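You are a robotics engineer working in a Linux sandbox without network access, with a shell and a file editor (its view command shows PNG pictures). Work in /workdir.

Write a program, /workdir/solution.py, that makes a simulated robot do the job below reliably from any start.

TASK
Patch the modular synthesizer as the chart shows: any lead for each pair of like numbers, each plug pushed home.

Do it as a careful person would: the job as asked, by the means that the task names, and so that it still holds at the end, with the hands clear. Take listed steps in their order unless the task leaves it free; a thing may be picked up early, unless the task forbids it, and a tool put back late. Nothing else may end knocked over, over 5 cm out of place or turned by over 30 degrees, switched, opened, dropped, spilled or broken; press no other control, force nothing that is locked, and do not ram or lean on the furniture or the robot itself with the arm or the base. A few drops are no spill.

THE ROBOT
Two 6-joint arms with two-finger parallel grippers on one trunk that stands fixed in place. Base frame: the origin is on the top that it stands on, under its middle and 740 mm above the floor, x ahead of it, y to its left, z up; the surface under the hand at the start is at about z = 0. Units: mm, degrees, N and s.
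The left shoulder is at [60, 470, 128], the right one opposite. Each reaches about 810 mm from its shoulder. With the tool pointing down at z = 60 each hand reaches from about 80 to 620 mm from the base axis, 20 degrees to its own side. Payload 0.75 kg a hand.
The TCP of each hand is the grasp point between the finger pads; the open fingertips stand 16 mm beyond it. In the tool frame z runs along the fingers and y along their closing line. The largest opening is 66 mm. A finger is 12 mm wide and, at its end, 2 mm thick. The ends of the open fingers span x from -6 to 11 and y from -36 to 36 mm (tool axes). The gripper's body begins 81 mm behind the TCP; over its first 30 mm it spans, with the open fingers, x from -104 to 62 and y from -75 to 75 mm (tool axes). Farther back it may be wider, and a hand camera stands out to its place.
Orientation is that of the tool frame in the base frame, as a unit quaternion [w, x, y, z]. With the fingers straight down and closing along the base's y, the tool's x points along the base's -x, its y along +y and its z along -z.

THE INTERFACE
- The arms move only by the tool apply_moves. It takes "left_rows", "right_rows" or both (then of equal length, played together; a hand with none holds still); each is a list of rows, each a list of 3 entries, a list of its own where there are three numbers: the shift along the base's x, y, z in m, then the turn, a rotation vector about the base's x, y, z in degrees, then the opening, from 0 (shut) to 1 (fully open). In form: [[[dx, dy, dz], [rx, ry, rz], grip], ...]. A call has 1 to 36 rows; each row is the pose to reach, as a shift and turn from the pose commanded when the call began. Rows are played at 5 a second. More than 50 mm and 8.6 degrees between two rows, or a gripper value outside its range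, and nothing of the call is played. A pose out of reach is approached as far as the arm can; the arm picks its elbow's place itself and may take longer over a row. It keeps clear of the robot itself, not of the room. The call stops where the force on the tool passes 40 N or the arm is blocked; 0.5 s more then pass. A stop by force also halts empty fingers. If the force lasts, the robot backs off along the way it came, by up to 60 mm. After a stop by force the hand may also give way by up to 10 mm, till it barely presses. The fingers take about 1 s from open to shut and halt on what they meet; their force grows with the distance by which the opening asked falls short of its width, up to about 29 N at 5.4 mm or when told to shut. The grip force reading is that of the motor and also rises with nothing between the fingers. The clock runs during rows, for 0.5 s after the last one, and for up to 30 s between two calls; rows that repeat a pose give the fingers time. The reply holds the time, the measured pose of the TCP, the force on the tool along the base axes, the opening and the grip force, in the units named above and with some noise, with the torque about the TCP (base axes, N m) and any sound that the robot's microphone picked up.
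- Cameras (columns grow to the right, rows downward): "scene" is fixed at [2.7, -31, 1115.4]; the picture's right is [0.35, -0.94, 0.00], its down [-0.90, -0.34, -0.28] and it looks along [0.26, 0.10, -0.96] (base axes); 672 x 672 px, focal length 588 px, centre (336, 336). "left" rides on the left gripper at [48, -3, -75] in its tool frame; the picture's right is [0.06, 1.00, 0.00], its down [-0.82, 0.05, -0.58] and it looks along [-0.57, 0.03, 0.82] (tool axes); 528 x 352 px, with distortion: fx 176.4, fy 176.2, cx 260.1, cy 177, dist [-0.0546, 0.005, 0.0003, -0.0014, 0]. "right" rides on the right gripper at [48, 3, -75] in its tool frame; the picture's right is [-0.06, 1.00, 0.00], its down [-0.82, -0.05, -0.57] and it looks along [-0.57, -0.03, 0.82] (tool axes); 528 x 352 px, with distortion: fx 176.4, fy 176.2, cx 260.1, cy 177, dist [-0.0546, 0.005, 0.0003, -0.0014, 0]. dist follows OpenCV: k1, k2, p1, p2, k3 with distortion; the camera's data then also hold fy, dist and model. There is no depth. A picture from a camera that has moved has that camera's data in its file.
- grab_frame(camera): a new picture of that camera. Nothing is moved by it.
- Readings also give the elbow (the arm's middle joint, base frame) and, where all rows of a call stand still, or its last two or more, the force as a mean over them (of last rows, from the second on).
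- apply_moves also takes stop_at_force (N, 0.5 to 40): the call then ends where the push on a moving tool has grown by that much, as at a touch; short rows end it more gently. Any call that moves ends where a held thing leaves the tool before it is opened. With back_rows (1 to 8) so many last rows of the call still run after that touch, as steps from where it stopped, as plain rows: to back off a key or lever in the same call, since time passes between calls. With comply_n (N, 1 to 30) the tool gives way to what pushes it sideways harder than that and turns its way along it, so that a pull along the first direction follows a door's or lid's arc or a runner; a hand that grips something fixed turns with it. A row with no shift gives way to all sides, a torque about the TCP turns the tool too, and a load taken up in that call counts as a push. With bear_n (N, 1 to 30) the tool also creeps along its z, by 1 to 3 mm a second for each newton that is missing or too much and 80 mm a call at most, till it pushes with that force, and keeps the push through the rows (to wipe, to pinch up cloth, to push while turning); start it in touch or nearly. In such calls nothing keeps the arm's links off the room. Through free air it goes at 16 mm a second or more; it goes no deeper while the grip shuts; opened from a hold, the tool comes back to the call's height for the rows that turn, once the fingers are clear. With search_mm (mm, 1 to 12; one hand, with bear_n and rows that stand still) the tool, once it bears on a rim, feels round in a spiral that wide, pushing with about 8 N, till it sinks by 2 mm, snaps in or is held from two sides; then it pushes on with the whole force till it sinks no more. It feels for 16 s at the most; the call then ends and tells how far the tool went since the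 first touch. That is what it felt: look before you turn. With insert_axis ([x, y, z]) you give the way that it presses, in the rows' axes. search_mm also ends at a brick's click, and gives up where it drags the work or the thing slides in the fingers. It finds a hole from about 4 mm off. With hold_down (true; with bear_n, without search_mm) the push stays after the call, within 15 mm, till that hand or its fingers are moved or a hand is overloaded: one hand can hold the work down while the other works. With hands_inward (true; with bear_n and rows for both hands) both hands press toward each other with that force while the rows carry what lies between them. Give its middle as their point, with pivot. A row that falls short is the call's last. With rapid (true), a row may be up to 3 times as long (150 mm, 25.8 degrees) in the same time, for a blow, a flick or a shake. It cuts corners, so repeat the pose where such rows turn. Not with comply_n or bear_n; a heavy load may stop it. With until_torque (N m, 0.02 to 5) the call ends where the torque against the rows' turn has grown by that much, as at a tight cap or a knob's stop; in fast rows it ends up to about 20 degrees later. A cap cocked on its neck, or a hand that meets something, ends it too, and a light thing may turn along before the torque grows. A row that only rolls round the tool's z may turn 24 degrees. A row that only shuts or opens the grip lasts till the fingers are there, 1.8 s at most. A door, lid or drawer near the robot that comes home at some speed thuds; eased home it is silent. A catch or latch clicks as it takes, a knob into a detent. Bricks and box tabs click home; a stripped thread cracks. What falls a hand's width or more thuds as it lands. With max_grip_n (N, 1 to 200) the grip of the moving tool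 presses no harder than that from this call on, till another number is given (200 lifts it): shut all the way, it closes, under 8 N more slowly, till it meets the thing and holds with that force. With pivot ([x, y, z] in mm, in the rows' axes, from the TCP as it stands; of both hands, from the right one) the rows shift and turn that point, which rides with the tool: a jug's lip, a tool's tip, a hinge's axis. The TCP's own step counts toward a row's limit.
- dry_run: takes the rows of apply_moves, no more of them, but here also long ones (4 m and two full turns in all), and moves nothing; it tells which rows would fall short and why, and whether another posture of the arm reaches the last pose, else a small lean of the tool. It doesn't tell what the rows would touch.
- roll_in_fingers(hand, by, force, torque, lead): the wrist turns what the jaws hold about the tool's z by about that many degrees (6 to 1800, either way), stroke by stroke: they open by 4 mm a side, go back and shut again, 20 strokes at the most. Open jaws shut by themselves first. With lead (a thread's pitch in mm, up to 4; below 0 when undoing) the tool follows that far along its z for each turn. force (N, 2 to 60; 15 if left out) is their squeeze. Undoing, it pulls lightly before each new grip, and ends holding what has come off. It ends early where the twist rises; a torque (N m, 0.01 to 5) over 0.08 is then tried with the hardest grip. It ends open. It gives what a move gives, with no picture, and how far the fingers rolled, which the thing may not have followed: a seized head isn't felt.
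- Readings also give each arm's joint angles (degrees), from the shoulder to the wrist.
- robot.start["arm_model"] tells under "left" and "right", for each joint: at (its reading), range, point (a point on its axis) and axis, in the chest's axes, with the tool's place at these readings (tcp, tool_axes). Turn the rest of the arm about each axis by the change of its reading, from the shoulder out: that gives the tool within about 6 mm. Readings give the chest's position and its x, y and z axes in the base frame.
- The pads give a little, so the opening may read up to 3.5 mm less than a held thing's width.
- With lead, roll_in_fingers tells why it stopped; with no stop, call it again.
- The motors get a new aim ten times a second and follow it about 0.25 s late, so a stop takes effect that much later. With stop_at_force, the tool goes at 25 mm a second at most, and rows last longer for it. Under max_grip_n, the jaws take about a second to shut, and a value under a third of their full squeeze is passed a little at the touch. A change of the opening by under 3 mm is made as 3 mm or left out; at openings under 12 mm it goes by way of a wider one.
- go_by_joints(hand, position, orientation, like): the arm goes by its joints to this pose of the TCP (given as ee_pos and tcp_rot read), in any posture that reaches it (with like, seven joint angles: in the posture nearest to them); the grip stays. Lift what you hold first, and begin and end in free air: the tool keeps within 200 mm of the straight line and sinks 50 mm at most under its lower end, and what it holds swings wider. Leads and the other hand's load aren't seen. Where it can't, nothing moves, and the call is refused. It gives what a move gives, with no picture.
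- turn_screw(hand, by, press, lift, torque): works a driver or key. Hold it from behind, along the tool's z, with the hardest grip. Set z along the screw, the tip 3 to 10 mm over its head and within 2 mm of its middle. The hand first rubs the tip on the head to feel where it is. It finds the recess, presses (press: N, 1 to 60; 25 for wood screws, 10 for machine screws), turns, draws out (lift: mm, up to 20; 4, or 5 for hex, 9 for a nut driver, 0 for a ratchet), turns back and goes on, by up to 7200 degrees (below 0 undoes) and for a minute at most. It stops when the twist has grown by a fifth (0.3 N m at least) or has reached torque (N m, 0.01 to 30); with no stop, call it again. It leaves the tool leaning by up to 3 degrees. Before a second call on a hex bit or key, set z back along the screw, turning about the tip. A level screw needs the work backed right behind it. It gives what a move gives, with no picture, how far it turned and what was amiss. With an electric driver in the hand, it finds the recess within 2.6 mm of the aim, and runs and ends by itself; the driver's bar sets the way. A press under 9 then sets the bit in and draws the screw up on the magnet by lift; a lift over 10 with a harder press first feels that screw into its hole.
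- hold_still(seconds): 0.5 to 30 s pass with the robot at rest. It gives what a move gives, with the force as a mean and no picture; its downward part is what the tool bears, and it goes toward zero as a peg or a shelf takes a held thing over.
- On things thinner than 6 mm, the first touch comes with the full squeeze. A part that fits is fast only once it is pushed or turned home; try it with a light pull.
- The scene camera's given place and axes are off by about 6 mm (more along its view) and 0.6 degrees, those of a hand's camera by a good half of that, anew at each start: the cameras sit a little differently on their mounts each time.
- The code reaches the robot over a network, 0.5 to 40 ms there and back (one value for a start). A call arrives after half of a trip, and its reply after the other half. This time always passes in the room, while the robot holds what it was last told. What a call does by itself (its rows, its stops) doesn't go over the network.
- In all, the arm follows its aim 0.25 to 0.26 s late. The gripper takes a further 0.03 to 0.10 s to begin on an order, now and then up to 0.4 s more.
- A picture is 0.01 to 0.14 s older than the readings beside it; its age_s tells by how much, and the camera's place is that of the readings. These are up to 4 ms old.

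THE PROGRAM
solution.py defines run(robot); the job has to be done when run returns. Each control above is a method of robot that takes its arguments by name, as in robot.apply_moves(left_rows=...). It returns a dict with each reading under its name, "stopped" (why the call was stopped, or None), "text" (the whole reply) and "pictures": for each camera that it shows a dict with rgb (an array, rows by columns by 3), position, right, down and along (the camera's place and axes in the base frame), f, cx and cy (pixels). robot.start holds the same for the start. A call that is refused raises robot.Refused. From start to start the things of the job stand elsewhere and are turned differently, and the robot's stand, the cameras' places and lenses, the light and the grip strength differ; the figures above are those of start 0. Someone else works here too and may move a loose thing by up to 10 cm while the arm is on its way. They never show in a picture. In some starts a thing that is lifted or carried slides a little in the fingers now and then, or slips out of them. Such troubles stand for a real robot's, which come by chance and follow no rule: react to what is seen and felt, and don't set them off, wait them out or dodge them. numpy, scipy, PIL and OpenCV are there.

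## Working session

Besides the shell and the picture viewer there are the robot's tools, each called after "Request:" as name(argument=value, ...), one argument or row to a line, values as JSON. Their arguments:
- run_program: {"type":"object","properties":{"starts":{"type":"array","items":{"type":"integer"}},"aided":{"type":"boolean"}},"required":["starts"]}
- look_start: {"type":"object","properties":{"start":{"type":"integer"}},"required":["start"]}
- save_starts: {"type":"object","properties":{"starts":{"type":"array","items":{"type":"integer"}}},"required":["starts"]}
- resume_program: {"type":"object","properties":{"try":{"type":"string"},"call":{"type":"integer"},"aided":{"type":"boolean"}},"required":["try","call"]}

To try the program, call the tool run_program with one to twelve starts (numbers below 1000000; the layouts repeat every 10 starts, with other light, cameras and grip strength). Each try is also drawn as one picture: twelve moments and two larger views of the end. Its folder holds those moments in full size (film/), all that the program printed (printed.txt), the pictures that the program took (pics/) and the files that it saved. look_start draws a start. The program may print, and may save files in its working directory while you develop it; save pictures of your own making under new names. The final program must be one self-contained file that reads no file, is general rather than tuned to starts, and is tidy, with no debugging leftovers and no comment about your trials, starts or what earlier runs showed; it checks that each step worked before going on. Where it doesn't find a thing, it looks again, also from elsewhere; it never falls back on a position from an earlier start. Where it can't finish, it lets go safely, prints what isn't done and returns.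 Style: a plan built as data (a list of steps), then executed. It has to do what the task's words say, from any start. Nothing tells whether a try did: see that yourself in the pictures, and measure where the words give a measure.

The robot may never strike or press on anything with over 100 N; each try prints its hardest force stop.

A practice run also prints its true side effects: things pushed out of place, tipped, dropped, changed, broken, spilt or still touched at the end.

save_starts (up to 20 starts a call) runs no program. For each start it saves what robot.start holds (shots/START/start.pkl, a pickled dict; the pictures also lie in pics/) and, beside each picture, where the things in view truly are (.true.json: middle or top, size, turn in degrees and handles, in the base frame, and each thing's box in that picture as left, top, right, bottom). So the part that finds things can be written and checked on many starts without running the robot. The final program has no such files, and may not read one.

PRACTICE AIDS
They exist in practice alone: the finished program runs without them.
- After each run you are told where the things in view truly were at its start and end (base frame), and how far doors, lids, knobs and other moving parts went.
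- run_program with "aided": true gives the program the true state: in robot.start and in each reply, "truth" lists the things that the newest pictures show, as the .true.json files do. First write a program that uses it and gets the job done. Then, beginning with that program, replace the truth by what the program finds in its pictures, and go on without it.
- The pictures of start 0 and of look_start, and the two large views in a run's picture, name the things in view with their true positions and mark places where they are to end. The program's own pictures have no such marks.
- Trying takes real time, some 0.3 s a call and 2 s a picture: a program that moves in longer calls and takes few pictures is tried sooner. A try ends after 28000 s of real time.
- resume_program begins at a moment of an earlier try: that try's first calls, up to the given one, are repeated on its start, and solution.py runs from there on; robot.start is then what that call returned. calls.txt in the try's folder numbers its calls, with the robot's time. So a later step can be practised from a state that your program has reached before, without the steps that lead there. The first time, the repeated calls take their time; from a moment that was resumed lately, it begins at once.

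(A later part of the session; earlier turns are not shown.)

```bash
cd /workdir && cat src/70_job.py
```

```text
# ---------------------------------------------------------------- the job

FINGER_CORNERS = np.array([[-3.3, 0, 16], [8.7, 0, 16]])    # in the tool's frame
CLOSING = np.array([0.0, 1.0, 0.0])  # the line along which the fingers close
PICK_ALONG = -3.0                    # where on a lying plug the fingers come down
HOLD = np.array([2.7, 0, 7.0])       # the point of the tool that takes a hanging plug ...
HOLD_ALONG = -5.0                    # ... and the place on the plug that it takes
HOLD_TILT = 53.0                     # the tool's tilt when it holds a plug upright
WELL_HELD = Plug(HOLD - HOLD_ALONG * spin(1, HOLD_TILT) @ UP, spin(1, HOLD_TILT) @ UP)
INWARD = 60.0                        # how far the hands head toward each other when they share a lead
SWING_TIME = 1.05                    # of a hanging lead
HANG = np.array([55.0, 0, -300.0])   # where one plug hangs, from the hand that holds the other

# How a lead can be taken from the table: what to look for, how plainly it must show, how cluttered its sides may be,
# how far the fingers are open, and stances (heading along or against it, and tilt).
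Take = collections.namedtuple('Take', 'find least clutter opening stances')
BY_CLEAR_PLUG = Take(lying_plugs, 0.5, 0.08, 21, [(-1, -38), (-1, -33), (-1, -43)])
BY_ANY_PLUG = BY_CLEAR_PLUG._replace(clutter=1, opening=19)
BY_CORD = Take(lying_cords, 0.25, 1, 19, [(way, tilt) for tilt in (0, 15, -15) for way in (1, -1)])

# Forces down a plug, each with the sideways force by which it is rocked meanwhile.
PUSHES = [(10, 0), (19, 0), (21, 4), (24, 6), (28, 8)]
SHOULDER_PUSHES = [(10, 0), (20, 0), (26, 5), (31, 8), (33, 10)]
LAST_PUSH = (21, 4)    # a plug snaps a little before it is quite down
PULLS = [(-8, 0), (-14, 3), (-20, 5), (-26, 6), (-32, 6)]
ROCKING = np.vstack([level(np.arange(0, 361, 36.0)), np.zeros((3, 3))])

# Stations for the left arm; the right arm has them mirrored.
PARK = (260, 300, 230, 0, 0)
HALF_WAY = (180, 85, 315, -48, 42)
WAY_ALOFT = [(290, 250, 440, -40, 28), (210, 160, 460, -55, 30)]
WAY_BELOW = [PARK, (230, 170, 230, -30, 15)]
TABLE_VIEWS = [(160, 220, 160, -10, 0), (270, 300, 160, -10, 0), (360, 340, 160, -10, 10),
               (450, 380, 160, -10, 20), (520, 400, 150, -10, 25), (170, 90, 190, -45, 0)]
SEARCH_VIEWS = [(290, 60, 165, 0, -10), (300, 20, 175, 0, 0), (240, 20, 180, 0, -5), (280, 130, 190, 0, -10)]
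PANEL_VIEWS = [(70, 110, 70, 0, -25), (20, 60, 60, -30, 0), (0, 20, 90, -80, 5), (20, 40, 75, -50, 45),
               (20, 110, 75, -25, 45), (0, -40, 50, 0, 50), (0, 90, 100, -70, 30), (20, 120, 130, 0, 0),
               (20, 150, 90, 50, -30), (0, 150, 80, 90, -40), (0, 170, 140, 80, -20)]
CHART_VIEWS = [(350, 0, 255, 0, 65), (300, 40, 260, 0, 68), (380, -30, 250, -5, 65), (260, 0, 270, 0, 65)]
# For the hand that looks, and the hand that shows its plug.
HOLD_VIEWS = [((290, 65, 225, -30, 50), (245, 50, 225, -40, 50)), ((285, 60, 255, -35, 60), (235, 50, 215, -35, 50)),
              ((240, 65, 250, -30, 55), (220, 45, 215, -45, 50))]
# How far behind and above a hanging plug the hand looks at it, how far the plug may then swing and be off its place,
# and how far off its usual height the lead is held next if no plug is seen.
Look = collections.namedtuple('Look', 'back above swing off height')
HANGING_LOOKS = [Look(46, 70, 3, 28, 0), Look(56, 70, 3, 40, -35), Look(50, 75, 4, 55, -65),
                 Look(56, 60, 5, 55, 25), Look(72, 55, 6, 60, 0), Look(46, 80, 6, 60, 0)]


def mirrored(arm, view):
    x, y, z, heading, tilt = view
    return np.array([x, arm.sense * y, z, arm.sense * heading, tilt, 0.0])


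def backed_off(station):
    return station + np.r_[20 * UP - 25 * level(station[3]), 0, 0, 0]


def patching_order(pair):
    """The back row comes first, and short spans before long ones."""
    return sum(jack >= COLUMNS for jack in pair), abs(JACKS[pair[0], 1] - JACKS[pair[1], 1])


def holds_plug(arm):
    return 7 < arm.width < 11


def holds_anything(arm):
    return 1 < arm.width < 11


def slant(plug):
    """The angle between a plug, given in the tool's frame, and the fingers."""
    return np.degrees(np.arctan2(plug.axis[0], plug.axis[2]))


def outward(plug):
    """The way across a held plug and out of the fingers."""
    return np.cross(plug.axis, CLOSING)


def sits_well(plug):
    """Whether a plug, given in the tool's frame, is held firmly and so that it can be put in upright."""
    off = plug.at(HOLD_ALONG) - HOLD
    return 43 < slant(plug) < 63 and -10 < off @ outward(plug) < 9 and -7 < off @ plug.axis < 8


class Job:
    """What is known of the desk, and the things that the robot can do there."""

    def __init__(self, robot):
        self.robot = robot
        self.arms = {side: Arm(robot, side) for side in SIDES}
        self.panel = self.chart = None
        self.sightings, self.pairs = [], []
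        self.plugged = {}       # for each jack with a plug in it, whether that has snapped home
        self.held = {}          # for each arm, the plug that it holds upright, in the tool's frame
        self.tone = None        # of the lead in hand
        self.ways_up = {}       # for a hand that is down at the table, the stations that lead back
        self.views = [(arm, view) for view in TABLE_VIEWS for arm in self.arms.values()]

    def other(self, arm):
        return next(a for a in self.arms.values() if a is not arm)

    @property
    def table(self):
        return self.panel.p[2] - CASE_HEIGHT

    def off_things(self, points):
        plugs = [off_plug(self.panel, jack, points) for jack in self.plugged]
        return np.min([off_case(self.panel, points), off_chart(self.chart, points), *plugs], axis=0)

    def room_along(self, arm, stations):
        """The least room between the hand and the things on the desk, on its way through stations."""
        q = arm.route(stations)
        if q is None:
            return -np.inf
        poses = arm.model.true_pose(q[1:])
        return self.off_things(poses.p[:, None] + HAND @ np.swapaxes(poses.axes, 1, 2)).min()

    # ------------------------------------------------------------ looking round

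    def park(self, _=None):
        travel({arm: [mirrored(arm, PARK)] for arm in self.arms.values()})

    def sight_jacks(self, picture, found):
        """Add a sighting of the jacks, and fit the arms and the panel anew. Tells whether the sighting fits."""
        if not found:
            return False
        rough = self.panel or level_fit(JACKS[found[0]], picture.on_level(found[1], PANEL_LEVEL))
        found = sharpen(picture, rough, *found)
        if not found:
            return False
        self.sightings.append((picture, *found))
        self.panel, misfits = adjust({side: arm.model for side, arm in self.arms.items()}, rough, self.sightings)
        trace('calib', len(found[0]), misfits.max(), self.panel.p)    #DEV
        return misfits[-1] < 2

    def get_bearings(self, side):
        """Find the synthesizer, and learn from views of its jacks where this hand truly is."""
        arm = self.arms[side]
        for view in SEARCH_VIEWS:
            arm.go(mirrored(arm, view), rest=2)
            picture = arm.look()
            if self.sight_jacks(picture, find_jacks(picture, PANEL_LEVEL)):
                break
        else:
            raise Setback('the synthesizer is not to be seen')
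        fitting = 0
        for view in PANEL_VIEWS:
            station = mirrored(arm, view)
            station[:3] = self.panel.out(station[:3])
            if arm.reaches(station):
                arm.go(station, rest=2)
                picture = arm.look()
                fitting += self.sight_jacks(picture, measure_jacks(picture, self.panel, 12))
        arm.go(mirrored(arm, PARK))
        if 2 * fitting < len(PANEL_VIEWS):
            raise Setback('the views of the jacks do not agree')

    def read_chart(self, _):
        for view, arm in itertools.product(CHART_VIEWS, self.arms.values()):
            arm.go(mirrored(arm, (290, 200, 240, 0, 15)), mirrored(arm, view), rest=2)
            picture = arm.look()
            arm.go(mirrored(arm, (290, 200, 240, 0, 15)), mirrored(arm, PARK))
            found = find_chart(picture, self.table)
            pairs = found and like_numbers(picture, *found)
            if pairs:
                self.chart = found[0]
                self.pairs = sorted(pairs, key=patching_order)
                snap(self, 'chart')    #DEV
                return
        raise Setback('the chart cannot be read')

    # ------------------------------------------------------------ fetching a lead

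    def near_patched(self, place):
        """Whether the cord of a lead that is plugged in can reach that place."""
        tops = self.panel.out(JACKS + (BODY - RELIEF) * UP)
        return any(norm(tops[[j, k]] - place).sum() < CORD_LENGTH for j, k in self.pairs if j in self.plugged)

    def on_table(self, picture, take):
        """The plugs, or the pieces of cord, of free leads that a picture shows on the table; the handiest first."""
        def drawback(thing):
            if take is BY_CORD:
                return -thing.merit * min(self.off_things(thing.centre), 100)
            return thing.centre[0] / 300 - thing.merit + 3 * clutter(picture, thing)

        def is_free(place):
            return (on_open_table(place) and self.off_things(np.linspace(place, picture.frame.p, 40)).min() > 2
                    and not (take is BY_CORD and self.near_patched(place)))

        x, y, _ = picture.frame.p
        plane = grid(x + np.arange(-60, 200, 2.0), y + np.arange(-200, 200, 2.0), self.table + RADIUS)
        return sorted((thing for thing in take.find(picture, plane, take.least) if is_free(thing.centre)), key=drawback)

    def way_down(self, arm, thing, take):
        """Stations from where the hand is, down to a thing on the table; None if there is no room or no reach."""
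        here = arm.station()
        for bank, (way, tilt) in itertools.product((0, -10, 10, -20, 20), take.stances):
            lowest = FINGER_CORNERS[np.argmin(FINGER_CORNERS @ attitude(0, tilt)[2])]
            place = np.r_[thing.at(PICK_ALONG)[:2], self.table + abs(bank) / 8]
            station = arm.station(pose_at(station_for(place, lowest, bearing(way * thing.axis), tilt, bank)))
            over = station - np.r_[30 * attitude(*station[3:])[:, 2], 0, 0, 0]
            if self.room_along(arm, [over, over, station]) < 5 or not arm.model.admits(pose_at(station)):
                continue
            turned = np.r_[here[:3], station[3], 0, 0]
            for detour in ([], [turned, np.r_[over[:2], 150, over[3:]]], [turned, np.r_[here[:2], 80, over[3:]]]):
                if self.room_along(arm, [here, *detour, over, station]) > 5 and arm.may(*detour, over, station):
                    return [*detour, over, station]
        return None

    def search(self, take):
        """Look over the table, view by view, till a lead has been taken. Returns the arm that holds it, or None."""
        for _ in range(len(self.views)):
            arm, view = self.views.pop(0)
            self.views.append((arm, view))
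            arm.opening = FULL_OPENING
            travel({arm: [mirrored(arm, PARK), mirrored(arm, view)],
                    self.other(arm): [mirrored(self.other(arm), PARK)] * 2}, rest=2)
            things = self.on_table(arm.look(), take)[:8]
            trace('plugs', *[np.r_[p.centre[:2], p.merit] for p in things[:4]])    #DEV
            ways = ((thing, self.way_down(arm, thing, take)) for thing in things)
            for thing, way in itertools.islice(((thing, way) for thing, way in ways if way), 3):
                if self.pick(arm, thing, take, way):
                    self.views.insert(0, self.views.pop())
                    return arm
        return None

    def pick(self, arm, thing, take, way):
        """Look at a plug or a piece of cord from close by, and take it up. Tells whether that worked."""
        self.ways_up[arm] = way[-2::-1] + [arm.station()]
        arm.opening = FULL_OPENING
        arm.go(*way[:-1], rest=2)
        around = grid(np.arange(-36, 37, 2.0), np.arange(-36, 37, 2.0), self.table + RADIUS) + thing.centre * [1, 1, 0]
        picture = arm.look()
        near = [seen for shown in (picture, picture.matt()) for seen in take.find(shown, around, 0.6 * take.least)
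                if clutter(picture, seen) <= take.clutter]
        found = min(near, key=lambda seen: norm(seen.centre - thing.centre) - 30 * seen.merit, default=None)
        trace('pick', found and found.merit, found and found.centre, thing.centre, way[-1][3:])    #DEV
        way = found and self.way_down(arm, found, take)
        if way:
            self.ways_up[arm][:0] = way[-2::-1]
            arm.opening = take.opening
            down = [way[-1] + np.r_[z * UP, 0, 0, 0] for z in (14, 10, 7, 5, 3.5)]
            arm.go(*way[:-1], down[0], rest=3)
            for _ in range(3):
                if norm((arm.station() - down[0])[:2]) > 1.5:
                    arm.go(down[0], rest=1)
            arm.go(*down[1:], rest=2)
            arm.feel_down(np.zeros(3), way[-1][2] - (7 if take is BY_CORD else 3), min(arm.force[2], 3) + 3)
            trace('down', arm, (arm.station()[:3] - way[-1][:3]) @ spin(2, way[-1][3]))    #DEV
            found.centre[2] += arm.pose.p[2] - way[-1][2]
            self.tone = found.tone
            if take is BY_CORD:
                arm.grip(0)
                trace('shut', arm.width)    #DEV
            else:
                self.take_hold(arm, found, narrowest=8.1, widest=9.9)
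        self.rise(arm)
        if holds_anything(arm):
            self.lift(arm, thing.centre)
        return holds_anything(arm)

    def lift(self, arm, place):
        """Lift a lead that was taken there over the open table, where any other that lay across it slides off."""
        x, y = np.clip(place[0], 310, 450), np.clip(abs(place[1]) + 130, 330, 420)
        arm.go(mirrored(arm, (x, y, 220, -10, 10)), mirrored(arm, (x, y, 450, -10, 30)), rest=3)

    def lay_out(self, arm):
        """Lay the lead that hangs from this hand on the open table, alongside the synthesizer."""
        def room(sweep):
            lane = np.linspace(sweep[0], sweep[-1], 10)[:, :3] * [1, 1, 0]
            return min(self.off_things(lane).min(), 3 * self.room_along(arm, sweep), 80)

        sweep = max(([mirrored(arm, (x, y, self.table + z, -10, tilt))
                      for x, z, tilt in ((320, 430, 22), (335, 240, 0), (end, 55, 15), (end, 40, 15))]
                     for y in range(330, 381, 10) for end in (510, 480, 450)), key=room)
        arm.go(sweep[0], rest=5)
        arm.go(*sweep[1:], pace=0.6)
        arm.grip(FULL_OPENING)
        self.held.pop(arm, None)
        self.rise(arm)
        self.views.sort(key=lambda own: (own[0] is not arm, abs(own[1][0] - sweep[0][0])))

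    def rise(self, arm):
        """Lift a hand clear of the things on the desk: the way that it came down, straight up, or by the shoulder."""
< truncated lines 290-447 >
...       badly = [arm for arm, plug in self.held.items() if not sits_well(plug)]
            if not badly:
                snap(self, 'both')    #DEV
                return
            if len(self.held) < 2:
                break
            trace('ANEW', badly[0].side)    #DEV
            self.let_hang(badly[0])
            self.take_other_end(number)
        raise Setback('a plug sits badly in the fingers')

    def show_hold(self, arm, shift):
        """Measure this hand's plug from the side, as the median of the other hand's views."""
        other, pictures = self.other(arm), []
        for looking, showing in HOLD_VIEWS:
            travel({other: [mirrored(other, looking) + shift], arm: [mirrored(arm, showing) + shift]}, rest=2)
            picture = other.look()
            pictures.append(picture.placed(arm.pose.inverse() @ picture.frame))
        self.check_hold(arm, arm.look())
        was = self.held[arm]
        seen = [match_held(picture, was, (5, 13), CLOSING, 22) for picture in pictures]
        for picture in pictures: note('face', (picture.n, picture.frame.p, picture.frame.axes, was.centre, was.axis, self.tone))    #DEV
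        tip = np.median([plug.at(TIP + (was.centre - plug.centre) @ plug.axis) for plug in seen], axis=0)
        axis = np.median([plug.axis for plug in seen], axis=0)
        self.held[arm] = Plug(tip - TIP * unit(axis), axis)
        trace('aside', arm.side, np.array([p.merit for p in seen]), (self.held[arm].at(HOLD_ALONG) - HOLD) @ np.c_[outward(self.held[arm]), axis], np.array([slant(p) for p in seen]), np.array([(p.at(TIP) - was.at(TIP)) @ outward(was) for p in seen]))    #DEV
        if other not in self.held:
            other.go(mirrored(other, PARK))

    def check_hold(self, arm, picture):
        """Measure anew, with the hand's own camera, how far along the plug the fingers hold it."""
        if not holds_plug(arm):
            raise Setback('a plug has slipped out')
        was = Plug(self.held[arm].centre * [1, 0, 1], self.held[arm].axis * [1, 0, 1])
        picture = picture.placed(arm.model.camera())
        plug = match_held(picture, was, (14, 1.5), outward(was), 0)
        self.held[arm] = fit_plug([picture], plug, [outward(was), was.axis], (100, 25, 100))
        trace('hold', plug.merit, (plug.at(HOLD_ALONG) - HOLD) @ np.c_[outward(plug), plug.axis], (plug.centre - was.centre) @ was.axis, slant(plug), arm.width, truly(plug.carried(arm.pose)))    #DEV
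        note('hold', (picture.n, was.centre, was.axis, plug.centre, plug.axis, self.tone))    #DEV

    # ------------------------------------------------------------ plugging in

    def ends(self, number):
        """The arm and the jack for each end of a pair, in the order of plugging in: back row and outer side first."""
        ends = zip(self.arms.values(), sorted(self.pairs[number], key=lambda k: -JACKS[k, 1]))
        return sorted(ends, key=lambda end: (end[1] >= COLUMNS, -end[0].sense * JACKS[end[1], 1]))

    def ends_home(self, number):
        """How many ends of a pair, in their order, have snapped home."""
        return len(list(itertools.takewhile(self.plugged.get, [jack for _, jack in self.ends(number)])))

    def check_panel(self, _):
        """Look down on the jacks. If they are not where they were, find them anew."""
        travel({arm: [np.r_[self.panel.out([-30, 100 * arm.sense, 150]), -15 * arm.sense, 15, 0]]
                for arm in self.arms.values()}, rest=2)
        for arm in self.arms.values():
            picture = arm.look()
            free, _ = measure_jacks(picture, self.panel, 6)
            trace('free', free, (picture.on_level(_, self.panel.p[2]) - self.panel.out(JACKS[free])).mean(0) if len(free) else '')    #DEV
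            if 2 * len(free) > len(JACKS) - len(self.plugged):
                return
            found = find_jacks(picture, self.panel.p[2])
            if found:
                self.panel = level_fit(JACKS[found[0]], picture.on_level(found[1], self.panel.p[2]))
                trace('MOVED', self.panel.p)    #DEV
                return

    def over_jack(self, arm, place, heading):
        """The station that holds this hand's plug upright with its tip at a place."""
        plug = self.held.get(arm, WELL_HELD)
        bank = -np.degrees(np.clip(plug.axis[1], -0.04, 0.04))
        return station_for(place, plug.at(TIP), heading, np.clip(slant(plug), 45, 59), bank)

    def heading_for(self, arm, place, skew=5):
        """A heading that much askew to the rows, or as near to that as the arm reaches with ease."""
        for tried in sorted(range(-19, 46, 4), key=lambda angle: abs(angle - skew)):
            heading = bearing(self.panel.axes[:, 0]) - tried * arm.sense
            if arm.model.is_easy(pose_at([self.over_jack(arm, place + z * UP, heading) for z in (110, -25)])):
                return heading
        raise Setback('a jack is out of reach')

    def come_over(self, end, other_end):
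        """Bring one hand over its jack, and the other to wait beside it."""
        (a, j), (b, k) = end, other_end
        place = self.panel.out(JACKS[j])
        wait = self.panel.out([JACKS[k, 0] + 30, JACKS[j, 1] + b.sense * max(175, abs(JACKS[j, 1] - JACKS[k, 1])), 0])
        heading, aside = self.heading_for(a, place), self.heading_for(b, wait, 21)
        trace('patch', j, k, bearing(self.panel.axes[:, 0]), heading, aside)    #DEV
        travel({a: [self.over_jack(a, place + z * UP, heading) for z in (110, 50)],
                b: [self.over_jack(b, wait + z * UP, aside) for z in (110, 70)]})

    def feel_for_jack(self, arm, place, heading):
        """Dip the plug at the likeliest spot, again and again, till its tip sinks in. Tells whether it did."""
        frame, tip = Frame(place, spin(2, heading)), self.held[arm].at(TIP)
        spots = grid(np.arange(-8, 8.1, 0.5), np.arange(-4, 4.1, 0.5))
        chance = (1 + norm(spots / [2.6, 1.4, 1]) ** 2) ** -2.0
        for _ in range(6):
            aim = spots.reshape(-1, 3)[ndi.gaussian_filter(chance, 2).argmax()]
            arm.take_aim(tip, frame.out(aim), 3, 0.5)
            arm.lower(tip, max(frame.into(arm.pose.out(tip))[2] - 2.5, 1.8))
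            arm.feel_down(tip, place[2] - 4.5, 6)
            landed = frame.into(arm.pose.out(tip))
            trace('peck', aim[:2], landed, arm.force)    #DEV
            note('peck', (len(_T['pics']), place, heading, landed, arm.force))    #DEV
            if landed[2] < -3.2:
                return True
            chance *= 1 - 0.9 * np.exp(-(norm((spots - landed)[..., :2]) / 1.4) ** 4)
            arm.lower(tip, -8)
        return False

    def bear(self, arm, heading, pushes, far_enough):
        """Push a plug down, or pull it up, with rising force and without canting it. Tells whether it snapped."""
        def push(force, rocking):
            upright = pose_at(self.over_jack(arm, np.r_[start[:2], arm.pose.out(plug.at(TIP))[2]], heading))
            sway = rocking * ROCKING if rocking else np.zeros((4, 3))
            arm.press(upright, plug.at(BODY), sideways + sway - force * UP)
            sideways[:2] += 0.5 * arm.force[:2]
            trace('push', force, (arm.pose.out(plug.at(TIP)) - start) @ spin(2, heading), arm.station()[5], arm.force, arm.reply.get('heard'), truly(self.held[arm].carried(arm.pose), arm))    #DEV
            return arm.pose.out(plug.at(TIP)) - start, 'snap' in arm.reply.get('heard', '')

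        plug, sideways = self.held[arm], np.zeros(3)
        start = arm.pose.out(plug.at(TIP))
        for moved, snapped in itertools.starmap(push, pushes):
            if snapped or abs(moved[2]) > far_enough or norm(moved[:2]) > 7:
                break
        if snapped:
            push(*LAST_PUSH)
        arm.press(arm.pose, HOLD, np.zeros((2, 3)))
        return snapped

    def take_standing(self, arm, jack, place, heading, height):
        """Shut the fingers, that high over the panel, on a plug that stands in its jack. Tells whether one does."""
        grasp = station_for(place + height * UP, HOLD, heading, HOLD_TILT)
        arm.opening = 22
        arm.go(backed_off(grasp))
        arm.settle(grasp, 1.5)
        arm.grip(0)
        self.held[arm] = Plug(place + BODY * UP, -UP).carried(arm.pose.inverse())
        if not holds_anything(arm):
            del self.plugged[jack]
        return jack in self.plugged

    def let_go(self, arm):
        arm.grip(22)
        del self.held[arm]
        arm.go(backed_off(arm.station()), rest=1)

    def plug_in(self, arm, jack):
        """Find the jack with the plug's tip and push the plug home; by its shoulder, if it slides in the fingers."""
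        place = self.panel.out(JACKS[jack])
        heading = self.heading_for(arm, place)
        arm.go(self.over_jack(arm, place + (12 if jack < COLUMNS else 9) * UP, heading), rest=2)
        picture = arm.look()
        self.check_hold(arm, picture)
        note('hover', (picture.n, jack, self.held[arm].centre, self.held[arm].axis))    #DEV
        indices, pixels = measure_jacks(picture, self.panel, 5, [jack])
        if len(indices):
            trace('jack', picture.on_level(pixels[0], place[2]) - place)    #DEV
            place = picture.on_level(pixels[0], place[2])
        if not self.feel_for_jack(arm, place, heading):
            raise Setback('a plug does not find its jack')
        self.plugged[jack] = self.bear(arm, heading, PUSHES, 13)
        self.let_go(arm)
        trace('seated', jack, self.plugged[jack])    #DEV
        if not self.plugged[jack]:
            if self.take_standing(arm, jack, place, heading, 45):
                self.plugged[jack] = self.bear(arm, heading, SHOULDER_PUSHES, 20)
            self.let_go(arm)
        if not self.plugged.get(jack):
            raise Setback('a plug has not snapped home')
        self.rise(arm)
        arm.opening = FULL_OPENING
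        arm.go(mirrored(arm, (250, 170, 230, 0, 15)), mirrored(arm, PARK))

    def pull_out(self, arm, jack):
        place = self.panel.out(JACKS[jack])
        heading = self.heading_for(arm, place)
        if self.take_standing(arm, jack, place, heading, BODY - HOLD_ALONG + 2):
            self.bear(arm, heading, PULLS, 14)
        if holds_plug(arm) and arm.pose.out(self.held[arm].at(TIP))[2] > place[2] - 2:
            del self.plugged[jack]
        else:
            self.let_go(arm)
        self.rise(arm)

    def free_lead(self, number):
        """Take out again a lead that a setback has left half plugged in, unless its other end is well in hand."""
        ends = self.ends(number)
        loose = self.held.get(ends[1][0])
        if self.ends_home(number) and loose and sits_well(loose):
            return
        for end, other_end in (ends[::-1], ends):
            if end[1] in self.plugged:
                self.come_over(end, other_end)
                self.pull_out(*end)

    def plug_first(self, number):
        self.come_over(*self.ends(number))
        self.plug_in(*self.ends(number)[0])
        snap(self, 'half')    #DEV

    def plug_second(self, number):
        _, (arm, jack) = self.ends(number)
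        if arm not in self.held:
            raise Setback('the free end of a lead is not in hand')
        place = self.panel.out(JACKS[jack])
        arm.go(self.over_jack(arm, place + 60 * UP, self.heading_for(arm, place)))
        self.plug_in(arm, jack)
        scene(self)    #DEV
        snap(self, 'done')    #DEV

    # ------------------------------------------------------------ after a setback

    def recover(self):
        """Find out what the hands still hold, and lift them clear."""
        for arm in self.arms.values():
            arm.grip(arm.opening)
            if not holds_plug(arm):
                self.held.pop(arm, None)
        for arm in self.arms.values():
            dangling = holds_anything(arm) and not self.held and len(self.plugged) % 2 == 0
            if arm not in self.held and not dangling:
                arm.grip(max(arm.width, 22))
            self.rise(arm)
            if dangling:
                self.put_away(arm)

    def put_away(self, arm):
        self.other(arm).go(mirrored(self.other(arm), PARK))
        self.lay_out(arm)

    def give_up(self, _):
        """Put down what the hands hold: a free lead on the table, the loose end of another on the panel."""
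        self.recover()
        for arm in list(self.held):
            if len(self.plugged) % 2:
                place = self.panel.out([CASE_FRONT + 15, 80 * arm.sense, 0])
                arm.go(*[self.over_jack(arm, place + z * UP, self.heading_for(arm, place)) for z in (100, 8)])
                self.let_go(arm)
                self.rise(arm)
            elif len(self.held) == 2:
                self.let_hang(arm)
            else:
                self.put_away(arm)


# ---------------------------------------------------------------- the plan

# A step is needed till so many ends of its pair are home. After a setback, work goes on from the step called restart.
Step = collections.namedtuple('Step', 'action subject ends restart')
SURVEY = [(Job.park, None), (Job.get_bearings, 'left'), (Job.get_bearings, 'right'), (Job.read_chart, None)]
PATCHING = [(Job.free_lead, 2), (Job.take_lead, 1), (Job.take_other_end, 1), (Job.check_holds, 2),
            (Job.check_panel, 1), (Job.plug_first, 1), (Job.plug_second, 2)]
ENDING = [Step(Job.give_up, None, None, 0), Step(Job.park, None, None, 1)]
TRIES = 8


def make_plan():
    plan = [Step(action, subject, None, n) for n, (action, subject) in enumerate(SURVEY)]
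    for number in range(COLUMNS):
        plan += [Step(action, number, ends, len(plan)) for action, ends in PATCHING]
    return plan


def execute(job, plan):
    """Carry out the steps, till all are done or one has failed too often."""
    n, setbacks, shaken = 0, collections.Counter(), False
    n = _T.pop('first', 0)    #DEV
    while n < len(plan):
        step = plan[n]
        try:
            if shaken:
                shaken = False
                job.recover()
                snap(job, 'recovered')    #DEV
            if step.ends is None or job.ends_home(step.subject) < step.ends:
                step.action(job, step.subject)
            n += 1
        except (Setback, job.robot.Refused) as trouble:
            trace('SETBACK', step.action.__name__, step.subject, trouble)    #DEV
            scene(job)    #DEV
            n, shaken = step.restart, True
            setbacks[n] += 1
            if setbacks[n] == TRIES:
                print(f'Giving up: {trouble}.')
                return


def run(robot):
    job = Job(robot)
    job = _T.get('job', job)    #DEV
    execute(job, make_plan())
    execute(job, ENDING)
    if not job.pairs:
        print('Not done: no lead is plugged in.')
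    for number, pair in enumerate(job.pairs):
        if job.ends_home(number) < 2:
            one, other = (f'jack {jack % COLUMNS + 1} of row {jack // COLUMNS + 1}' for jack in pair)
            print(f'Not done: the lead between {one} and {other}.')
```

```bash
cd /workdir && cat af.sh; ./af.sh 049_start114 4 '' 200 | head -150; cat runs/049_start114/printed.txt | tail -20
```

```text
#!/bin/bash
# af.sh RUN N(done count before) [regex] [width] : trace of the lead after N done
f=/workdir/runs/$1/trace.txt
a=$(grep -n 'SNAP.*\(done\|chart\)' $f | sed -n $(($2+1))p | cut -d: -f1); b=$(grep -n 'SNAP.*\(done\|chart\)' $f | sed -n $(($2+2))p | cut -d: -f1)
sed -n "$a,${b:-\$}p" $f | grep -E "${3:-^(pick|shut|hangs|SETB|SNAP|aside|ANEW|no route)}" | sed -E 's/(\.[0-9])[0-9]+/\1/g; s/, /,/g' | cut -c1-${4:-140}
SNAP 433 done
pick 0.8 [374.2,242.5,-3.5] [375.9,242.7,-3.5] [39.0,-38.0,0.0]
shut 8.9
hangs [-8.3,-0.9,-1.3] [2.2,2.6] 0.8 0.6 
shut 9.2
SNAP 464 one
aside left [0.7,0.7,0.7] [4.9,0.9] [52.7,51.9,51.7] [-1.4,-0.9,-1.2]
aside right [0.7,0.6,0.6] [2.7,1.0] [54.5,55.2,55.0] [-0.3,-0.3,-0.3]
SNAP 479 both
SNAP 500 half
SNAP 525 done
```

```bash
cd /workdir && sed -n 288,450p src/70_job.py
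```

```text
    def rise(self, arm):
        """Lift a hand clear of the things on the desk: the way that it came down, straight up, or by the shoulder."""
        here, height = arm.station(), self.panel.p[2] + 130
        ways = [self.ways_up[arm]] if arm in self.ways_up else []
        ways += [[np.r_[here[:2], height, here[3:] * shrink]] for shrink in ([1, 1, 1], [0.5, 0.7, 0], [0, 0.3, 0])]
        ways += [[arm.station(arm.model.true_pose(arm.q + arm.swing(np.zeros(3), height - here[2])))]]
        ways = [[station for station in way if station[2] > here[2]] for way in ways]
        way = next((way for way in ways if not way or arm.reaches(*way)), ways[0])
        if way:
            arm.go(*way)
        self.ways_up.pop(arm, None)

    def take_hold(self, arm, plug, narrowest=0, widest=np.inf):
        """Shut the fingers on a plug; they open again if they have barely got it, or pinched a cord along with it."""
        opening = arm.opening
        arm.grip(0)
        trace('shut', arm.width)    #DEV
        if holds_plug(arm) and narrowest < arm.width < widest:
            plug = plug.carried(arm.pose.inverse())
            self.held[arm] = Plug(plug.centre * [1, 0, 1], plug.axis * [1, 0, 1], plug.tone)
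        else:
            arm.grip(opening)

    def take_lead(self, _):
        """Take a free lead by a plug. If no plug lies so that it can be taken, a lead is laid out anew."""
        for _ in range(4):
            if self.held or self.search(BY_CLEAR_PLUG) or self.search(BY_ANY_PLUG):
                return
            arm = self.search(BY_CORD)
            if arm is None:
                break
            self.lay_out(arm)
            scene(self)    #DEV
        raise Setback('no free lead is to be had')

    # ------------------------------------------------------------ a plug for each hand

    def hanging_place(self, arm):
        """Where this hand takes a hanging plug."""
        return np.array([165.0, -50.0 * arm.sense, self.panel.p[2] + 105])

    def aloft(self, arm):
        """The station from which the far plug of the lead in this hand hangs at the other hand's hanging place."""
        heading = -INWARD * arm.sense
        return station_for(self.hanging_place(self.other(arm)) - spin(2, heading) @ HANG, HOLD, heading, 35)

    def shift_aloft(self, arm, shift):
        """Hold the hanging lead that far off the usual station, if the arm can."""
        station = self.aloft(arm) + np.r_[shift, 0, 0, 0]
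        if norm(shift) < 110 and norm(station[:3] - arm.pose.p) > 10 and arm.reaches(station):
            arm.go(station, pace=0.4)

    def beside(self, arm, place, ahead, aside, above, tilt=HOLD_TILT):
        """A station near a hanging plug."""
        heading = -INWARD * arm.sense
        return station_for(place + spin(2, heading) @ [ahead, aside * arm.sense, above], HOLD, heading, tilt)

    def calm(self, arm, place):
        """Put the shut fingers in the way of the lead that swings about there, and draw them back gently."""
        def poke(*depths):
            return [self.beside(arm, place, depth, 0, 45, 66) for depth in depths]

        arm.opening = 0
        arm.go(*poke(-60, 30), rest=8)
        arm.go(*poke(*np.arange(27, -25, -3.0), -45))
        arm.opening = FULL_OPENING

    def watch(self, arm, station):
        """Pictures from a station, spread over one swing of a hanging lead."""
        arm.go(station, rest=3)
        pictures = []
        for pause in (0, SWING_TIME / 3, SWING_TIME / 3):
            time.sleep(pause)
            pictures.append(arm.look())
        return pictures

    def find_hanging(self, arm):
        """Bring the hanging plug to rest at this hand's hanging place, and measure from two sides where it is."""
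        holder, place = self.other(arm), self.hanging_place(arm)
        for look in HANGING_LOOKS:
            if not holds_plug(holder):
                raise Setback('the lead has slipped out')
            self.calm(arm, place)
            series = [self.watch(arm, self.beside(arm, place, -look.back, 0, look.above)),
                      self.watch(arm, self.beside(arm, place, -look.back, 70, look.above + 10))]
            note('hang2', ([[p.n for p in pictures] for pictures in series], place, self.tone))    #DEV
            holder.read(arm.reply)
            plug, swing = locate_hanging(series, place, self.tone)
            if plug is None:
                self.shift_aloft(holder, look.height * UP)
                continue
            trace('hangs', plug.centre - place, np.degrees(plug.axis @ spin(2, -INWARD * arm.sense))[:2], swing, plug.merit, truly(plug))    #DEV
            if not hangs_alone([pictures[0] for pictures in series], plug, place[2] - 60):
                self.put_away(holder)
                raise Setback('another lead hangs on the one in hand')
            off = plug.centre - place
            if norm(off) > look.off or off[2] < -28:
                self.shift_aloft(holder, holder.pose.p - self.aloft(holder)[:3] - 0.7 * off)
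            elif swing < look.swing:
                return plug
        raise Setback('no plug is seen hanging still')

    def ways_to_hanging(self, arm, plug):
        """Ways to take a hanging plug. The hand is banked, so that its bracket passes beside the cord."""
        for (share, askew), inward, bank in itertools.product(((1, 0.45), (0.5, 0.7)), (INWARD, 45, 30, 75), (20, -20)):
            heading = -inward * arm.sense
            x, y, z = plug.axis @ spin(2, heading) @ spin(0, bank)
            tilt = np.clip(HOLD_TILT + share * np.degrees(np.arctan2(x, -z)), 20, 88)
            grasp = station_for(plug.at(HOLD_ALONG) - level(heading), HOLD, heading, tilt, bank)
            if abs(y) < askew and arm.model.is_easy(pose_at(grasp)):
                yield [self.beside(arm, plug.centre, -55, 0, 20), grasp - np.r_[35 * level(heading), 0, 0, 0], grasp]

    def take_hanging(self, arm):
        """Take the hanging plug so that it can be put in upright."""
        plug = self.find_hanging(arm)
        for way in self.ways_to_hanging(arm, plug):
            if arm.reaches(*way, mirrored(arm, HALF_WAY)):
                arm.go(*way[:-1])
                arm.settle(way[-1], 2.0)
                self.take_hold(arm, plug)
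                break
        if arm not in self.held:
            raise Setback('the fingers have missed the hanging plug')
        snap(self, 'one')    #DEV
        travel({hand: [mirrored(hand, HALF_WAY)] for hand in self.held})
        if -sum(hand.sense * hand.force[1] for hand in self.held) > 13:
            self.let_hang(arm)
            raise Setback('the cord has caught on a hand')

    def take_other_end(self, _):
        """Let the lead hang from one hand, and take its far plug with the other."""
        if len(self.held) == 2:
            return
        first, = self.held
        second = self.other(first)
        ready = self.beside(second, self.hanging_place(second), -110, 0, 60)
        if norm(first.pose.p - self.aloft(first)[:3]) > 100:
            travel({first: [mirrored(first, station) for station in WAY_ALOFT] + [self.aloft(first)],
                    second: [mirrored(second, station) for station in WAY_BELOW] + [ready]})
        else:
            travel({first: [self.aloft(first)], second: [ready]})
        self.take_hanging(second)

    def let_hang(self, arm):
        """Let go of this hand's plug, so that it hangs from the other hand."""
        other = self.other(arm)
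        travel({arm: [mirrored(arm, HALF_WAY), self.beside(arm, self.hanging_place(arm), 0, 0, 30, 65)],
                other: [mirrored(other, HALF_WAY), self.aloft(other)]})
        arm.grip(FULL_OPENING)
        del self.held[arm]
        arm.go(self.beside(arm, self.hanging_place(arm), -70, 0, 40, 65), pace=0.5)

    def check_holds(self, number):
        """Measure how the plugs sit in the fingers; one that sits badly is taken anew."""
        _, jack = self.ends(number)[0]
        slack = np.array([35, 0.22 * self.panel.out(JACKS[jack])[1], 0, 0, 0, 0]) * (jack in self.plugged)
        for _ in range(4):
            for arm in self.held:
                self.show_hold(arm, slack)
            badly = [arm for arm, plug in self.held.items() if not sits_well(plug)]
            if not badly:
                snap(self, 'both')    #DEV
                return
```

```bash
cd /workdir && ./af.sh 049_start114 5 '^(pick|shut|hangs|SETB|SNAP|aside|ANEW|no route|peck|push|seated|jack|hold|patch)' 190 | head -130
```

```text
SNAP 525 done
pick 0.7 [252.0,-244.1,-3.5] [254.2,-243.7,-3.5] [-95.5,-38.0,0.0]
shut 9.2
hangs [-11.7,0.6,4.7] [2.4,-1.9] 0.9 0.6 
shut 9.2
SNAP 556 one
hold 0.7 [5.5,-1.7] -0.8 51.9 9.2 
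aside right [0.7,0.6,0.6] [5.3,-1.7] [51.8,52.5,53.6] [-0.5,-0.4,-1.1]
hold 0.7 [1.2,-3.1] -1.8 53.0 9.2 
aside left [0.7,0.6,0.6] [0.9,-3.2] [57.8,56.3,56.7] [-2.4,-2.0,-2.3]
SNAP 571 both
patch 9 15 -10.5 -5.5 -31.5
hold 0.7 [5.3,-1.7] 0.0 52.5 9.2 
jack [-0.3,0.0,0.0]
peck [0.0,0.0] [0.9,-0.1,-4.8] [-1.5,-4.2,6.5]
push 10 [-0.3,0.1,-4.1] -0.1 [0.1,1.7,9.9] None 
push 19 [-0.2,-0.1,-10.1] -0.2 [0.2,0.2,17.8] snap 
push 21 [-0.1,-0.2,-14.2] 0.1 [-0.1,1.8,21.9] None 
seated 9 True
SNAP 596 half
hold 0.6 [0.9,-3.2] 0.0 56.7 9.2 
peck [0.0,0.0] [-0.2,0.3,-7.1] [-1.1,5.6,5.1]
push 10 [-0.1,-0.2,-2.8] -0.5 [0.4,-1.6,12.2] None 
push 19 [0.4,-0.1,-3.7] -0.7 [-0.1,1.0,21.9] None 
push 21 [0.3,-0.0,-4.6] -0.6 [1.2,1.3,24.0] None 
push 24 [0.6,-0.1,-4.9] -0.8 [-0.4,-0.3,27.0] None 
push 28 [0.5,0.0,-9.3] -0.4 [1.0,-3.3,27.1] None 
seated 15 False
push 10 [0.2,0.0,-0.0] -0.0 [-0.2,-2.2,11.0] None 
push 20 [0.2,-0.1,-0.1] -0.0 [0.6,-1.5,20.4] None 
push 26 [0.4,-0.6,-0.8] -0.1 [-0.0,2.0,25.1] None 
push 31 [1.0,0.3,-3.3] -0.0 [0.6,-0.8,28.4] None 
push 33 [4.0,0.9,-8.8] 0.1 [2.6,-4.4,27.8] None 
SETBACK plug_second 5 a plug has not snapped home
SNAP 640 recovered
patch 15 9 -10.5 -15.5 10.4
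push -8 [-0.1,-0.0,-0.0] 0.0 [-0.1,-0.3,-6.4] None 
push -14 [-0.0,-0.7,2.1] 0.2 [-1.7,3.1,-10.5] None 
push -20 [8.6,-9.1,34.3] -2.0 [0.5,-1.3,-1.9] None 
patch 9 15 -10.5 -5.5 -31.5
push -8 [-0.0,-0.0,-0.0] -0.2 [1.0,-0.8,-9.6] None 
push -14 [-0.0,0.0,0.0] -0.2 [-0.7,2.4,-13.8] None 
push -20 [0.4,0.4,1.3] -0.3 [-1.4,-0.3,-17.4] None 
push -26 [9.4,13.1,31.1] 2.8 [0.3,0.0,-2.1] pop 
hold 0.7 [0.5,-1.0] -3.0 53.4 8.9 
aside left [0.7,0.6,0.6] [0.1,-1.0] [56.3,56.1,55.4] [-2.1,-1.8,-1.7]
hold 0.7 [1.0,1.3] 0.9 52.9 9.2 
aside right [0.6,0.5,0.6] [1.0,1.1] [59.4,60.6,60.8] [-3.7,-4.6,-4.8]
SNAP 674 both
patch 9 15 -10.5 -5.5 -31.5
hold 0.7 [1.0,1.1] -0.0 60.6 9.2 
jack [0.4,-0.0,0.0]
peck [0.0,0.0] [0.1,-0.0,-4.2] [-0.8,-3.1,6.3]
push 10 [-0.3,-0.1,-4.0] -0.8 [2.0,3.4,7.3] None 
push 19 [-0.2,0.0,-6.0] -0.2 [-0.5,0.2,19.1] None 
push 21 [-0.7,0.0,-10.4] -0.2 [0.0,1.1,18.2] snap 
push 21 [-0.8,-0.0,-12.4] -0.0 [-0.2,-2.6,22.6] None 
seated 9 True
SNAP 695 half
hold 0.6 [0.1,-1.3] -0.2 56.1 8.9 
peck [0.0,0.0] [0.0,-0.1,-5.2] [-0.8,5.6,5.3]
push 10 [-0.0,0.1,-3.8] 0.8 [-0.1,-0.6,9.8] None 
push 19 [-0.1,-0.1,-6.1] 0.5 [-0.3,-1.3,21.5] None 
push 21 [0.5,-0.0,-8.2] 0.5 [0.2,-0.2,22.8] None 
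push 24 [0.6,0.2,-8.9] 0.4 [0.7,1.4,25.4] None 
push 28 [0.7,0.4,-14.0] 0.5 [2.1,-0.9,27.7] None 
seated 15 False
push 10 [0.0,-0.0,-0.1] -0.0 [0.0,-2.7,10.1] None 
push 20 [0.2,0.0,-0.2] -0.1 [0.7,-1.7,20.1] None 
push 26 [0.4,-0.5,-1.2] -0.1 [1.0,-2.2,24.5] None 
push 31 [1.0,0.3,-4.5] 0.1 [1.8,0.9,26.7] None 
push 33 [3.8,0.4,-7.8] -0.0 [2.4,-5.3,26.4] None 
SETBACK plug_second 5 a plug has not snapped home
SNAP 733 recovered
patch 15 9 -10.5 -15.5 10.4
push -8 [-0.0,-0.0,0.0] -0.1 [0.6,3.0,-7.5] None 
push -14 [0.2,-0.8,3.8] 0.1 [-2.4,0.8,-7.4] None 
push -20 [7.8,-9.4,33.1] -2.2 [0.4,-0.6,-2.1] None 
patch 9 15 -10.5 -5.5 -31.5
push -8 [0.0,-0.0,-0.0] -0.0 [-1.7,0.9,-6.8] None 
push -14 [-0.1,-0.0,-0.0] -0.1 [-1.2,-2.7,-13.0] None 
push -20 [0.8,-0.0,1.1] -0.3 [-0.3,-1.2,-17.0] None 
push -26 [2.2,0.3,4.1] -0.5 [-1.8,-0.5,-18.3] None 
push -32 [9.3,14.9,36.1] 2.9 [0.3,2.1,-2.1] pop 
hold 0.7 [0.3,-1.0] -3.7 53.1 8.9 
aside left [0.7,0.6,0.6] [1.7,-1.0] [58.1,57.9,57.7] [-1.3,-1.6,-1.3]
hold 0.7 [0.1,4.0] 1.4 52.9 8.9 
aside right [0.6,0.5,0.5] [1.1,4.0] [58.6,59.0,59.3] [-2.9,-2.9,-3.4]
SNAP 771 both
patch 9 15 -10.5 -5.5 -31.5
hold 0.7 [1.1,3.6] -0.3 59.0 8.9 
jack [1.5,-0.1,0.0]
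peck [0.0,0.0] [1.3,-0.2,-4.7] [-2.3,0.2,6.9]
push 10 [-0.6,-0.0,-3.9] -0.0 [1.3,5.0,8.9] None 
push 19 [-0.8,-0.1,-10.1] 0.0 [2.0,2.3,16.8] snap 
push 21 [-0.5,0.0,-12.7] 0.4 [-1.7,-0.3,22.5] None 
seated 9 True
SNAP 794 half
hold 0.7 [1.7,-1.1] -0.0 57.9 8.9 
peck [0.0,0.0] [1.0,0.4,-6.9] [-2.0,5.0,5.6]
push 10 [-0.0,0.0,-3.0] 0.7 [-1.0,-0.5,11.7] None 
push 19 [0.0,-0.3,-4.2] 0.2 [-0.9,-1.5,23.0] None 
push 21 [0.1,-0.2,-5.1] 0.1 [0.4,2.8,22.7] None 
push 24 [0.6,0.0,-7.0] -0.1 [0.9,1.2,25.9] None 
push 28 [0.1,-0.0,-9.7] -0.0 [0.1,-0.1,29.1] None 
seated 15 False
push 10 [0.0,0.0,-0.0] 0.2 [-0.8,4.1,10.5] None 
push 20 [0.1,0.0,-0.1] 0.2 [0.1,0.2,19.8] None 
push 26 [0.1,0.7,-1.6] 0.3 [0.2,-3.4,26.0] None 
push 31 [2.2,1.8,-6.7] 0.4 [1.6,-1.0,26.9] None 
push 33 [5.0,1.2,-9.4] 0.2 [1.8,-4.8,31.0] None 
SETBACK plug_second 5 a plug has not snapped home
SNAP 834 recovered
patch 15 9 -10.5 -15.5 10.4
push -8 [0.0,-0.0,0.1] -0.1 [-1.5,-0.8,-4.3] None 
push -14 [0.1,-0.4,0.3] -0.3 [-1.0,4.1,-11.0] None 
push -20 [9.4,-9.8,29.3] -2.6 [0.6,-3.6,-1.7] None 
patch 9 15 -10.5 -5.5 -31.5
push -8 [-0.0,0.0,-0.0] -0.1 [-0.9,2.4,-6.8] None 
push -14 [-0.0,0.2,-0.0] -0.0 [-2.3,0.2,-12.4] None 
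push -20 [-0.0,0.1,0.9] -0.1 [-0.8,-1.5,-17.6] None 
push -26 [5.7,14.6,28.6] 3.2 [0.2,2.0,-1.3] pop 
hold 0.7 [-0.8,-0.2] -2.7 53.1 8.9 
aside left [0.6,0.6,0.6] [0.3,-0.2] [55.7,55.2,55.4] [-0.0,-0.1,0.6]
hold 0.7 [-0.5,2.6] 1.0 53.0 8.9 
aside right [0.7,0.5,0.6] [1.4,2.6] [56.9,58.1,58.6] [-0.5,-1.1,-1.3]
SNAP 868 both
patch 9 15 -10.5 -5.5 -31.5
hold 0.7 [1.4,2.9] 0.3 58.1 8.9 
jack [2.8,-0.1,0.0]
```

```bash
cd /workdir && ./af.sh 049_start114 5 '^(pick|shut|hangs|SETB|SNAP|aside|ANEW|no route|peck|push|seated|jack|hold|patch)' 190 | tail -n +131; echo; grep -E '^(push|seated)' runs/049_start114/trace.txt | head -48 | sed -E 's/(\.[0-9])[0-9]+/\1/g; s/, /,/g' | cut -c1-90
```

```text
peck [0.0,0.0] [0.9,0.0,-5.3] [-2.6,-4.3,7.0]
push 10 [-0.2,-0.1,-3.8] -0.0 [0.4,2.0,9.5] None 
push 19 [-0.3,-0.1,-8.9] 0.3 [0.6,2.1,17.8] snap 
push 21 [-0.5,0.1,-10.1] 0.6 [-1.3,-4.2,25.0] None 
seated 9 True
SNAP 890 half
hold 0.7 [0.3,0.2] 0.4 55.4 8.9 
peck [0.0,0.0] [1.0,0.6,-5.5] [-0.1,3.3,4.9]
push 10 [0.3,0.0,-4.4] -0.2 [1.6,-4.6,9.3] None 
push 19 [0.3,-0.1,-6.1] -0.5 [1.2,-2.4,19.6] None 
push 21 [0.8,-0.2,-8.2] -0.4 [0.7,0.9,22.6] None 
push 24 [1.2,-0.2,-9.1] -0.5 [-0.0,2.1,25.7] None 
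push 28 [1.1,0.0,-15.1] -0.2 [1.7,-7.2,26.0] None 
seated 15 False
push 10 [0.1,0.0,0.0] 0.1 [-0.2,-2.2,10.1] None 
push 20 [0.2,0.0,-0.0] 0.1 [0.5,-0.2,17.4] None 
push 26 [-14.3,16.1,-33.6] 3.3 [0.3,2.7,0.3] None 
SETBACK plug_second 5 a plug has not snapped home
SNAP 928 recovered
patch 15 9 -10.5 -15.5 10.4
push -8 [-0.1,-0.0,0.1] 0.2 [-2.5,-0.0,-4.7] None 
push -14 [-0.1,0.0,0.1] 0.4 [-0.0,1.4,-11.8] None 
push -20 [7.9,-10.8,31.9] -2.1 [0.3,-0.8,-1.7] None 
patch 9 15 -10.5 -5.5 -31.5
push -8 [-0.1,-0.0,-0.0] -0.0 [-0.2,-1.4,-6.8] None 
push -14 [-0.1,-0.0,0.1] -0.3 [-0.3,-1.2,-14.6] None 
push -20 [1.2,0.1,2.5] -0.2 [-1.4,-0.5,-17.2] None 
push -26 [11.2,10.5,29.0] 2.4 [0.2,0.4,-1.6] pop 
hold 0.7 [-1.3,-1.8] -3.0 53.0 9.2 
aside left [0.7,0.6,0.6] [0.7,-1.7] [58.0,56.9,56.7] [-0.5,0.0,0.1]
hold 0.7 [-0.2,2.4] 0.5 53.0 8.9 
aside right [0.7,0.6,0.6] [3.8,2.4] [58.6,59.4,59.6] [0.3,0.0,-0.6]
SNAP 962 both
patch 9 15 -10.5 -5.5 -31.5
hold 0.7 [3.8,2.4] 0.0 59.4 8.9 
jack [4.6,-0.3,0.0]
peck [0.0,0.0] [1.0,0.0,-3.9] [-0.6,-3.0,6.3]
push 10 [-0.0,-0.1,-4.5] -0.2 [0.0,1.7,8.5] None 
push 19 [-0.0,-0.1,-6.2] 0.2 [-0.0,0.2,20.5] None 
push 21 [-0.3,-0.2,-10.5] 0.2 [0.7,0.9,19.5] snap 
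push 21 [-0.5,-0.2,-11.1] 0.3 [-1.9,-3.2,25.1] None 
seated 9 True
SNAP 985 half
hold 0.7 [0.7,-1.9] -0.1 56.9 9.2 
peck [0.0,0.0] [0.6,-1.8,-0.4] [-2.0,5.0,6.6]
peck [0.0,0.0] [0.4,-0.7,-0.3] [-2.0,4.8,6.6]
peck [-1.0,0.5] [-0.7,0.9,-0.3] [-2.8,4.2,7.8]
peck [1.5,0.5] [2.5,0.8,-4.8] [-0.2,0.5,6.2]
push 10 [0.0,-0.2,-4.7] 0.4 [1.0,-4.6,11.1] None 
push 19 [0.0,-0.3,-9.5] 0.1 [0.9,-3.6,19.5] snap 
push 21 [0.1,-0.4,-9.7] -0.2 [-0.4,3.6,25.5] None 
seated 15 True
SNAP 1045 done

push 10 [-0.5,0.0,-4.3] 0.5 [2.7,-6.1,8.0] None 
push 19 [-0.4,0.2,-10.1] 0.3 [2.3,-3.1,15.7] snap 
push 21 [0.0,-0.3,-10.7] 0.0 [-0.9,2.9,22.3] None 
seated 3 True
push 10 [0.2,-0.0,-5.6] -0.7 [1.5,4.5,10.5] None 
push 19 [0.2,-0.2,-10.3] -0.6 [0.3,2.7,18.9] snap 
push 21 [0.2,-0.0,-15.0] -0.4 [0.1,-1.8,23.4] None 
seated 4 True
push 10 [-1.6,-0.0,-4.3] -0.2 [1.8,5.0,9.9] None 
push 19 [-1.5,0.1,-5.4] 0.2 [-0.9,-3.7,22.7] None 
push 21 [-0.7,-0.4,-11.9] -0.2 [2.1,3.5,19.2] snap 
push 21 [0.1,-0.1,-15.6] -0.1 [-1.2,-2.0,22.4] None 
seated 6 True
push 10 [-0.1,-0.1,-5.8] 0.6 [1.0,-3.8,8.1] None 
push 19 [-0.2,0.0,-10.8] 0.3 [0.3,-0.9,16.9] snap 
push 21 [-0.0,-0.1,-11.0] 0.2 [-1.7,3.9,23.8] None 
seated 5 True
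push 10 [0.1,0.0,-3.8] -0.2 [2.5,4.4,8.3] None 
push 19 [0.2,0.3,-5.2] -0.0 [1.3,1.6,17.5] None 
push 21 [-0.1,0.1,-10.1] -0.1 [0.2,1.4,17.7] snap 
push 21 [-0.1,0.1,-10.1] 0.1 [-1.0,-4.0,24.1] None 
seated 8 True
push 10 [-0.1,-0.0,-5.4] 0.6 [0.0,-3.7,9.5] None 
push 19 [-0.0,-0.0,-10.9] 0.5 [0.6,-1.2,18.1] snap 
push 21 [0.1,-0.1,-12.4] 0.3 [-1.4,6.2,23.1] None 
seated 7 True
push 10 [-1.2,-0.0,-3.3] 0.4 [3.1,-4.1,5.2] None 
push 19 [-1.1,-0.2,-6.5] 0.2 [1.4,-1.9,14.5] None 
push 21 [-0.5,-0.3,-10.5] 0.0 [1.5,-2.2,16.4] snap 
push 21 [0.3,-0.5,-11.1] 0.2 [1.3,0.3,20.2] None 
seated 0 True
push 10 [-0.2,-0.1,-5.6] -0.5 [-0.5,0.8,12.9] None 
push 19 [-0.1,-0.2,-10.1] -0.7 [-1.5,-5.2,22.0] snap 
push 21 [-0.3,-0.3,-13.9] -0.3 [-0.0,5.2,28.2] None 
seated 2 True
push 10 [-0.4,-0.0,-3.7] 0.3 [2.8,-3.7,6.4] None 
push 19 [-0.6,-0.0,-10.2] 0.6 [1.8,-2.8,14.5] snap 
push 21 [0.5,-0.0,-11.5] 0.4 [-0.1,0.4,20.3] None 
seated 1 True
push 10 [0.0,0.0,-9.1] -0.8 [2.3,8.1,7.9] snap 
push 21 [0.2,0.1,-9.5] -0.3 [-0.4,-0.2,24.9] None 
seated 12 True
push 10 [-0.3,0.1,-4.1] -0.1 [0.1,1.7,9.9] None 
push 19 [-0.2,-0.1,-10.1] -0.2 [0.2,0.2,17.8] snap 
push 21 [-0.1,-0.2,-14.2] 0.1 [-0.1,1.8,21.9] None 
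seated 9 True
push 10 [-0.1,-0.2,-2.8] -0.5 [0.4,-1.6,12.2] None 
push 19 [0.4,-0.1,-3.7] -0.7 [-0.1,1.0,21.9] None 
```

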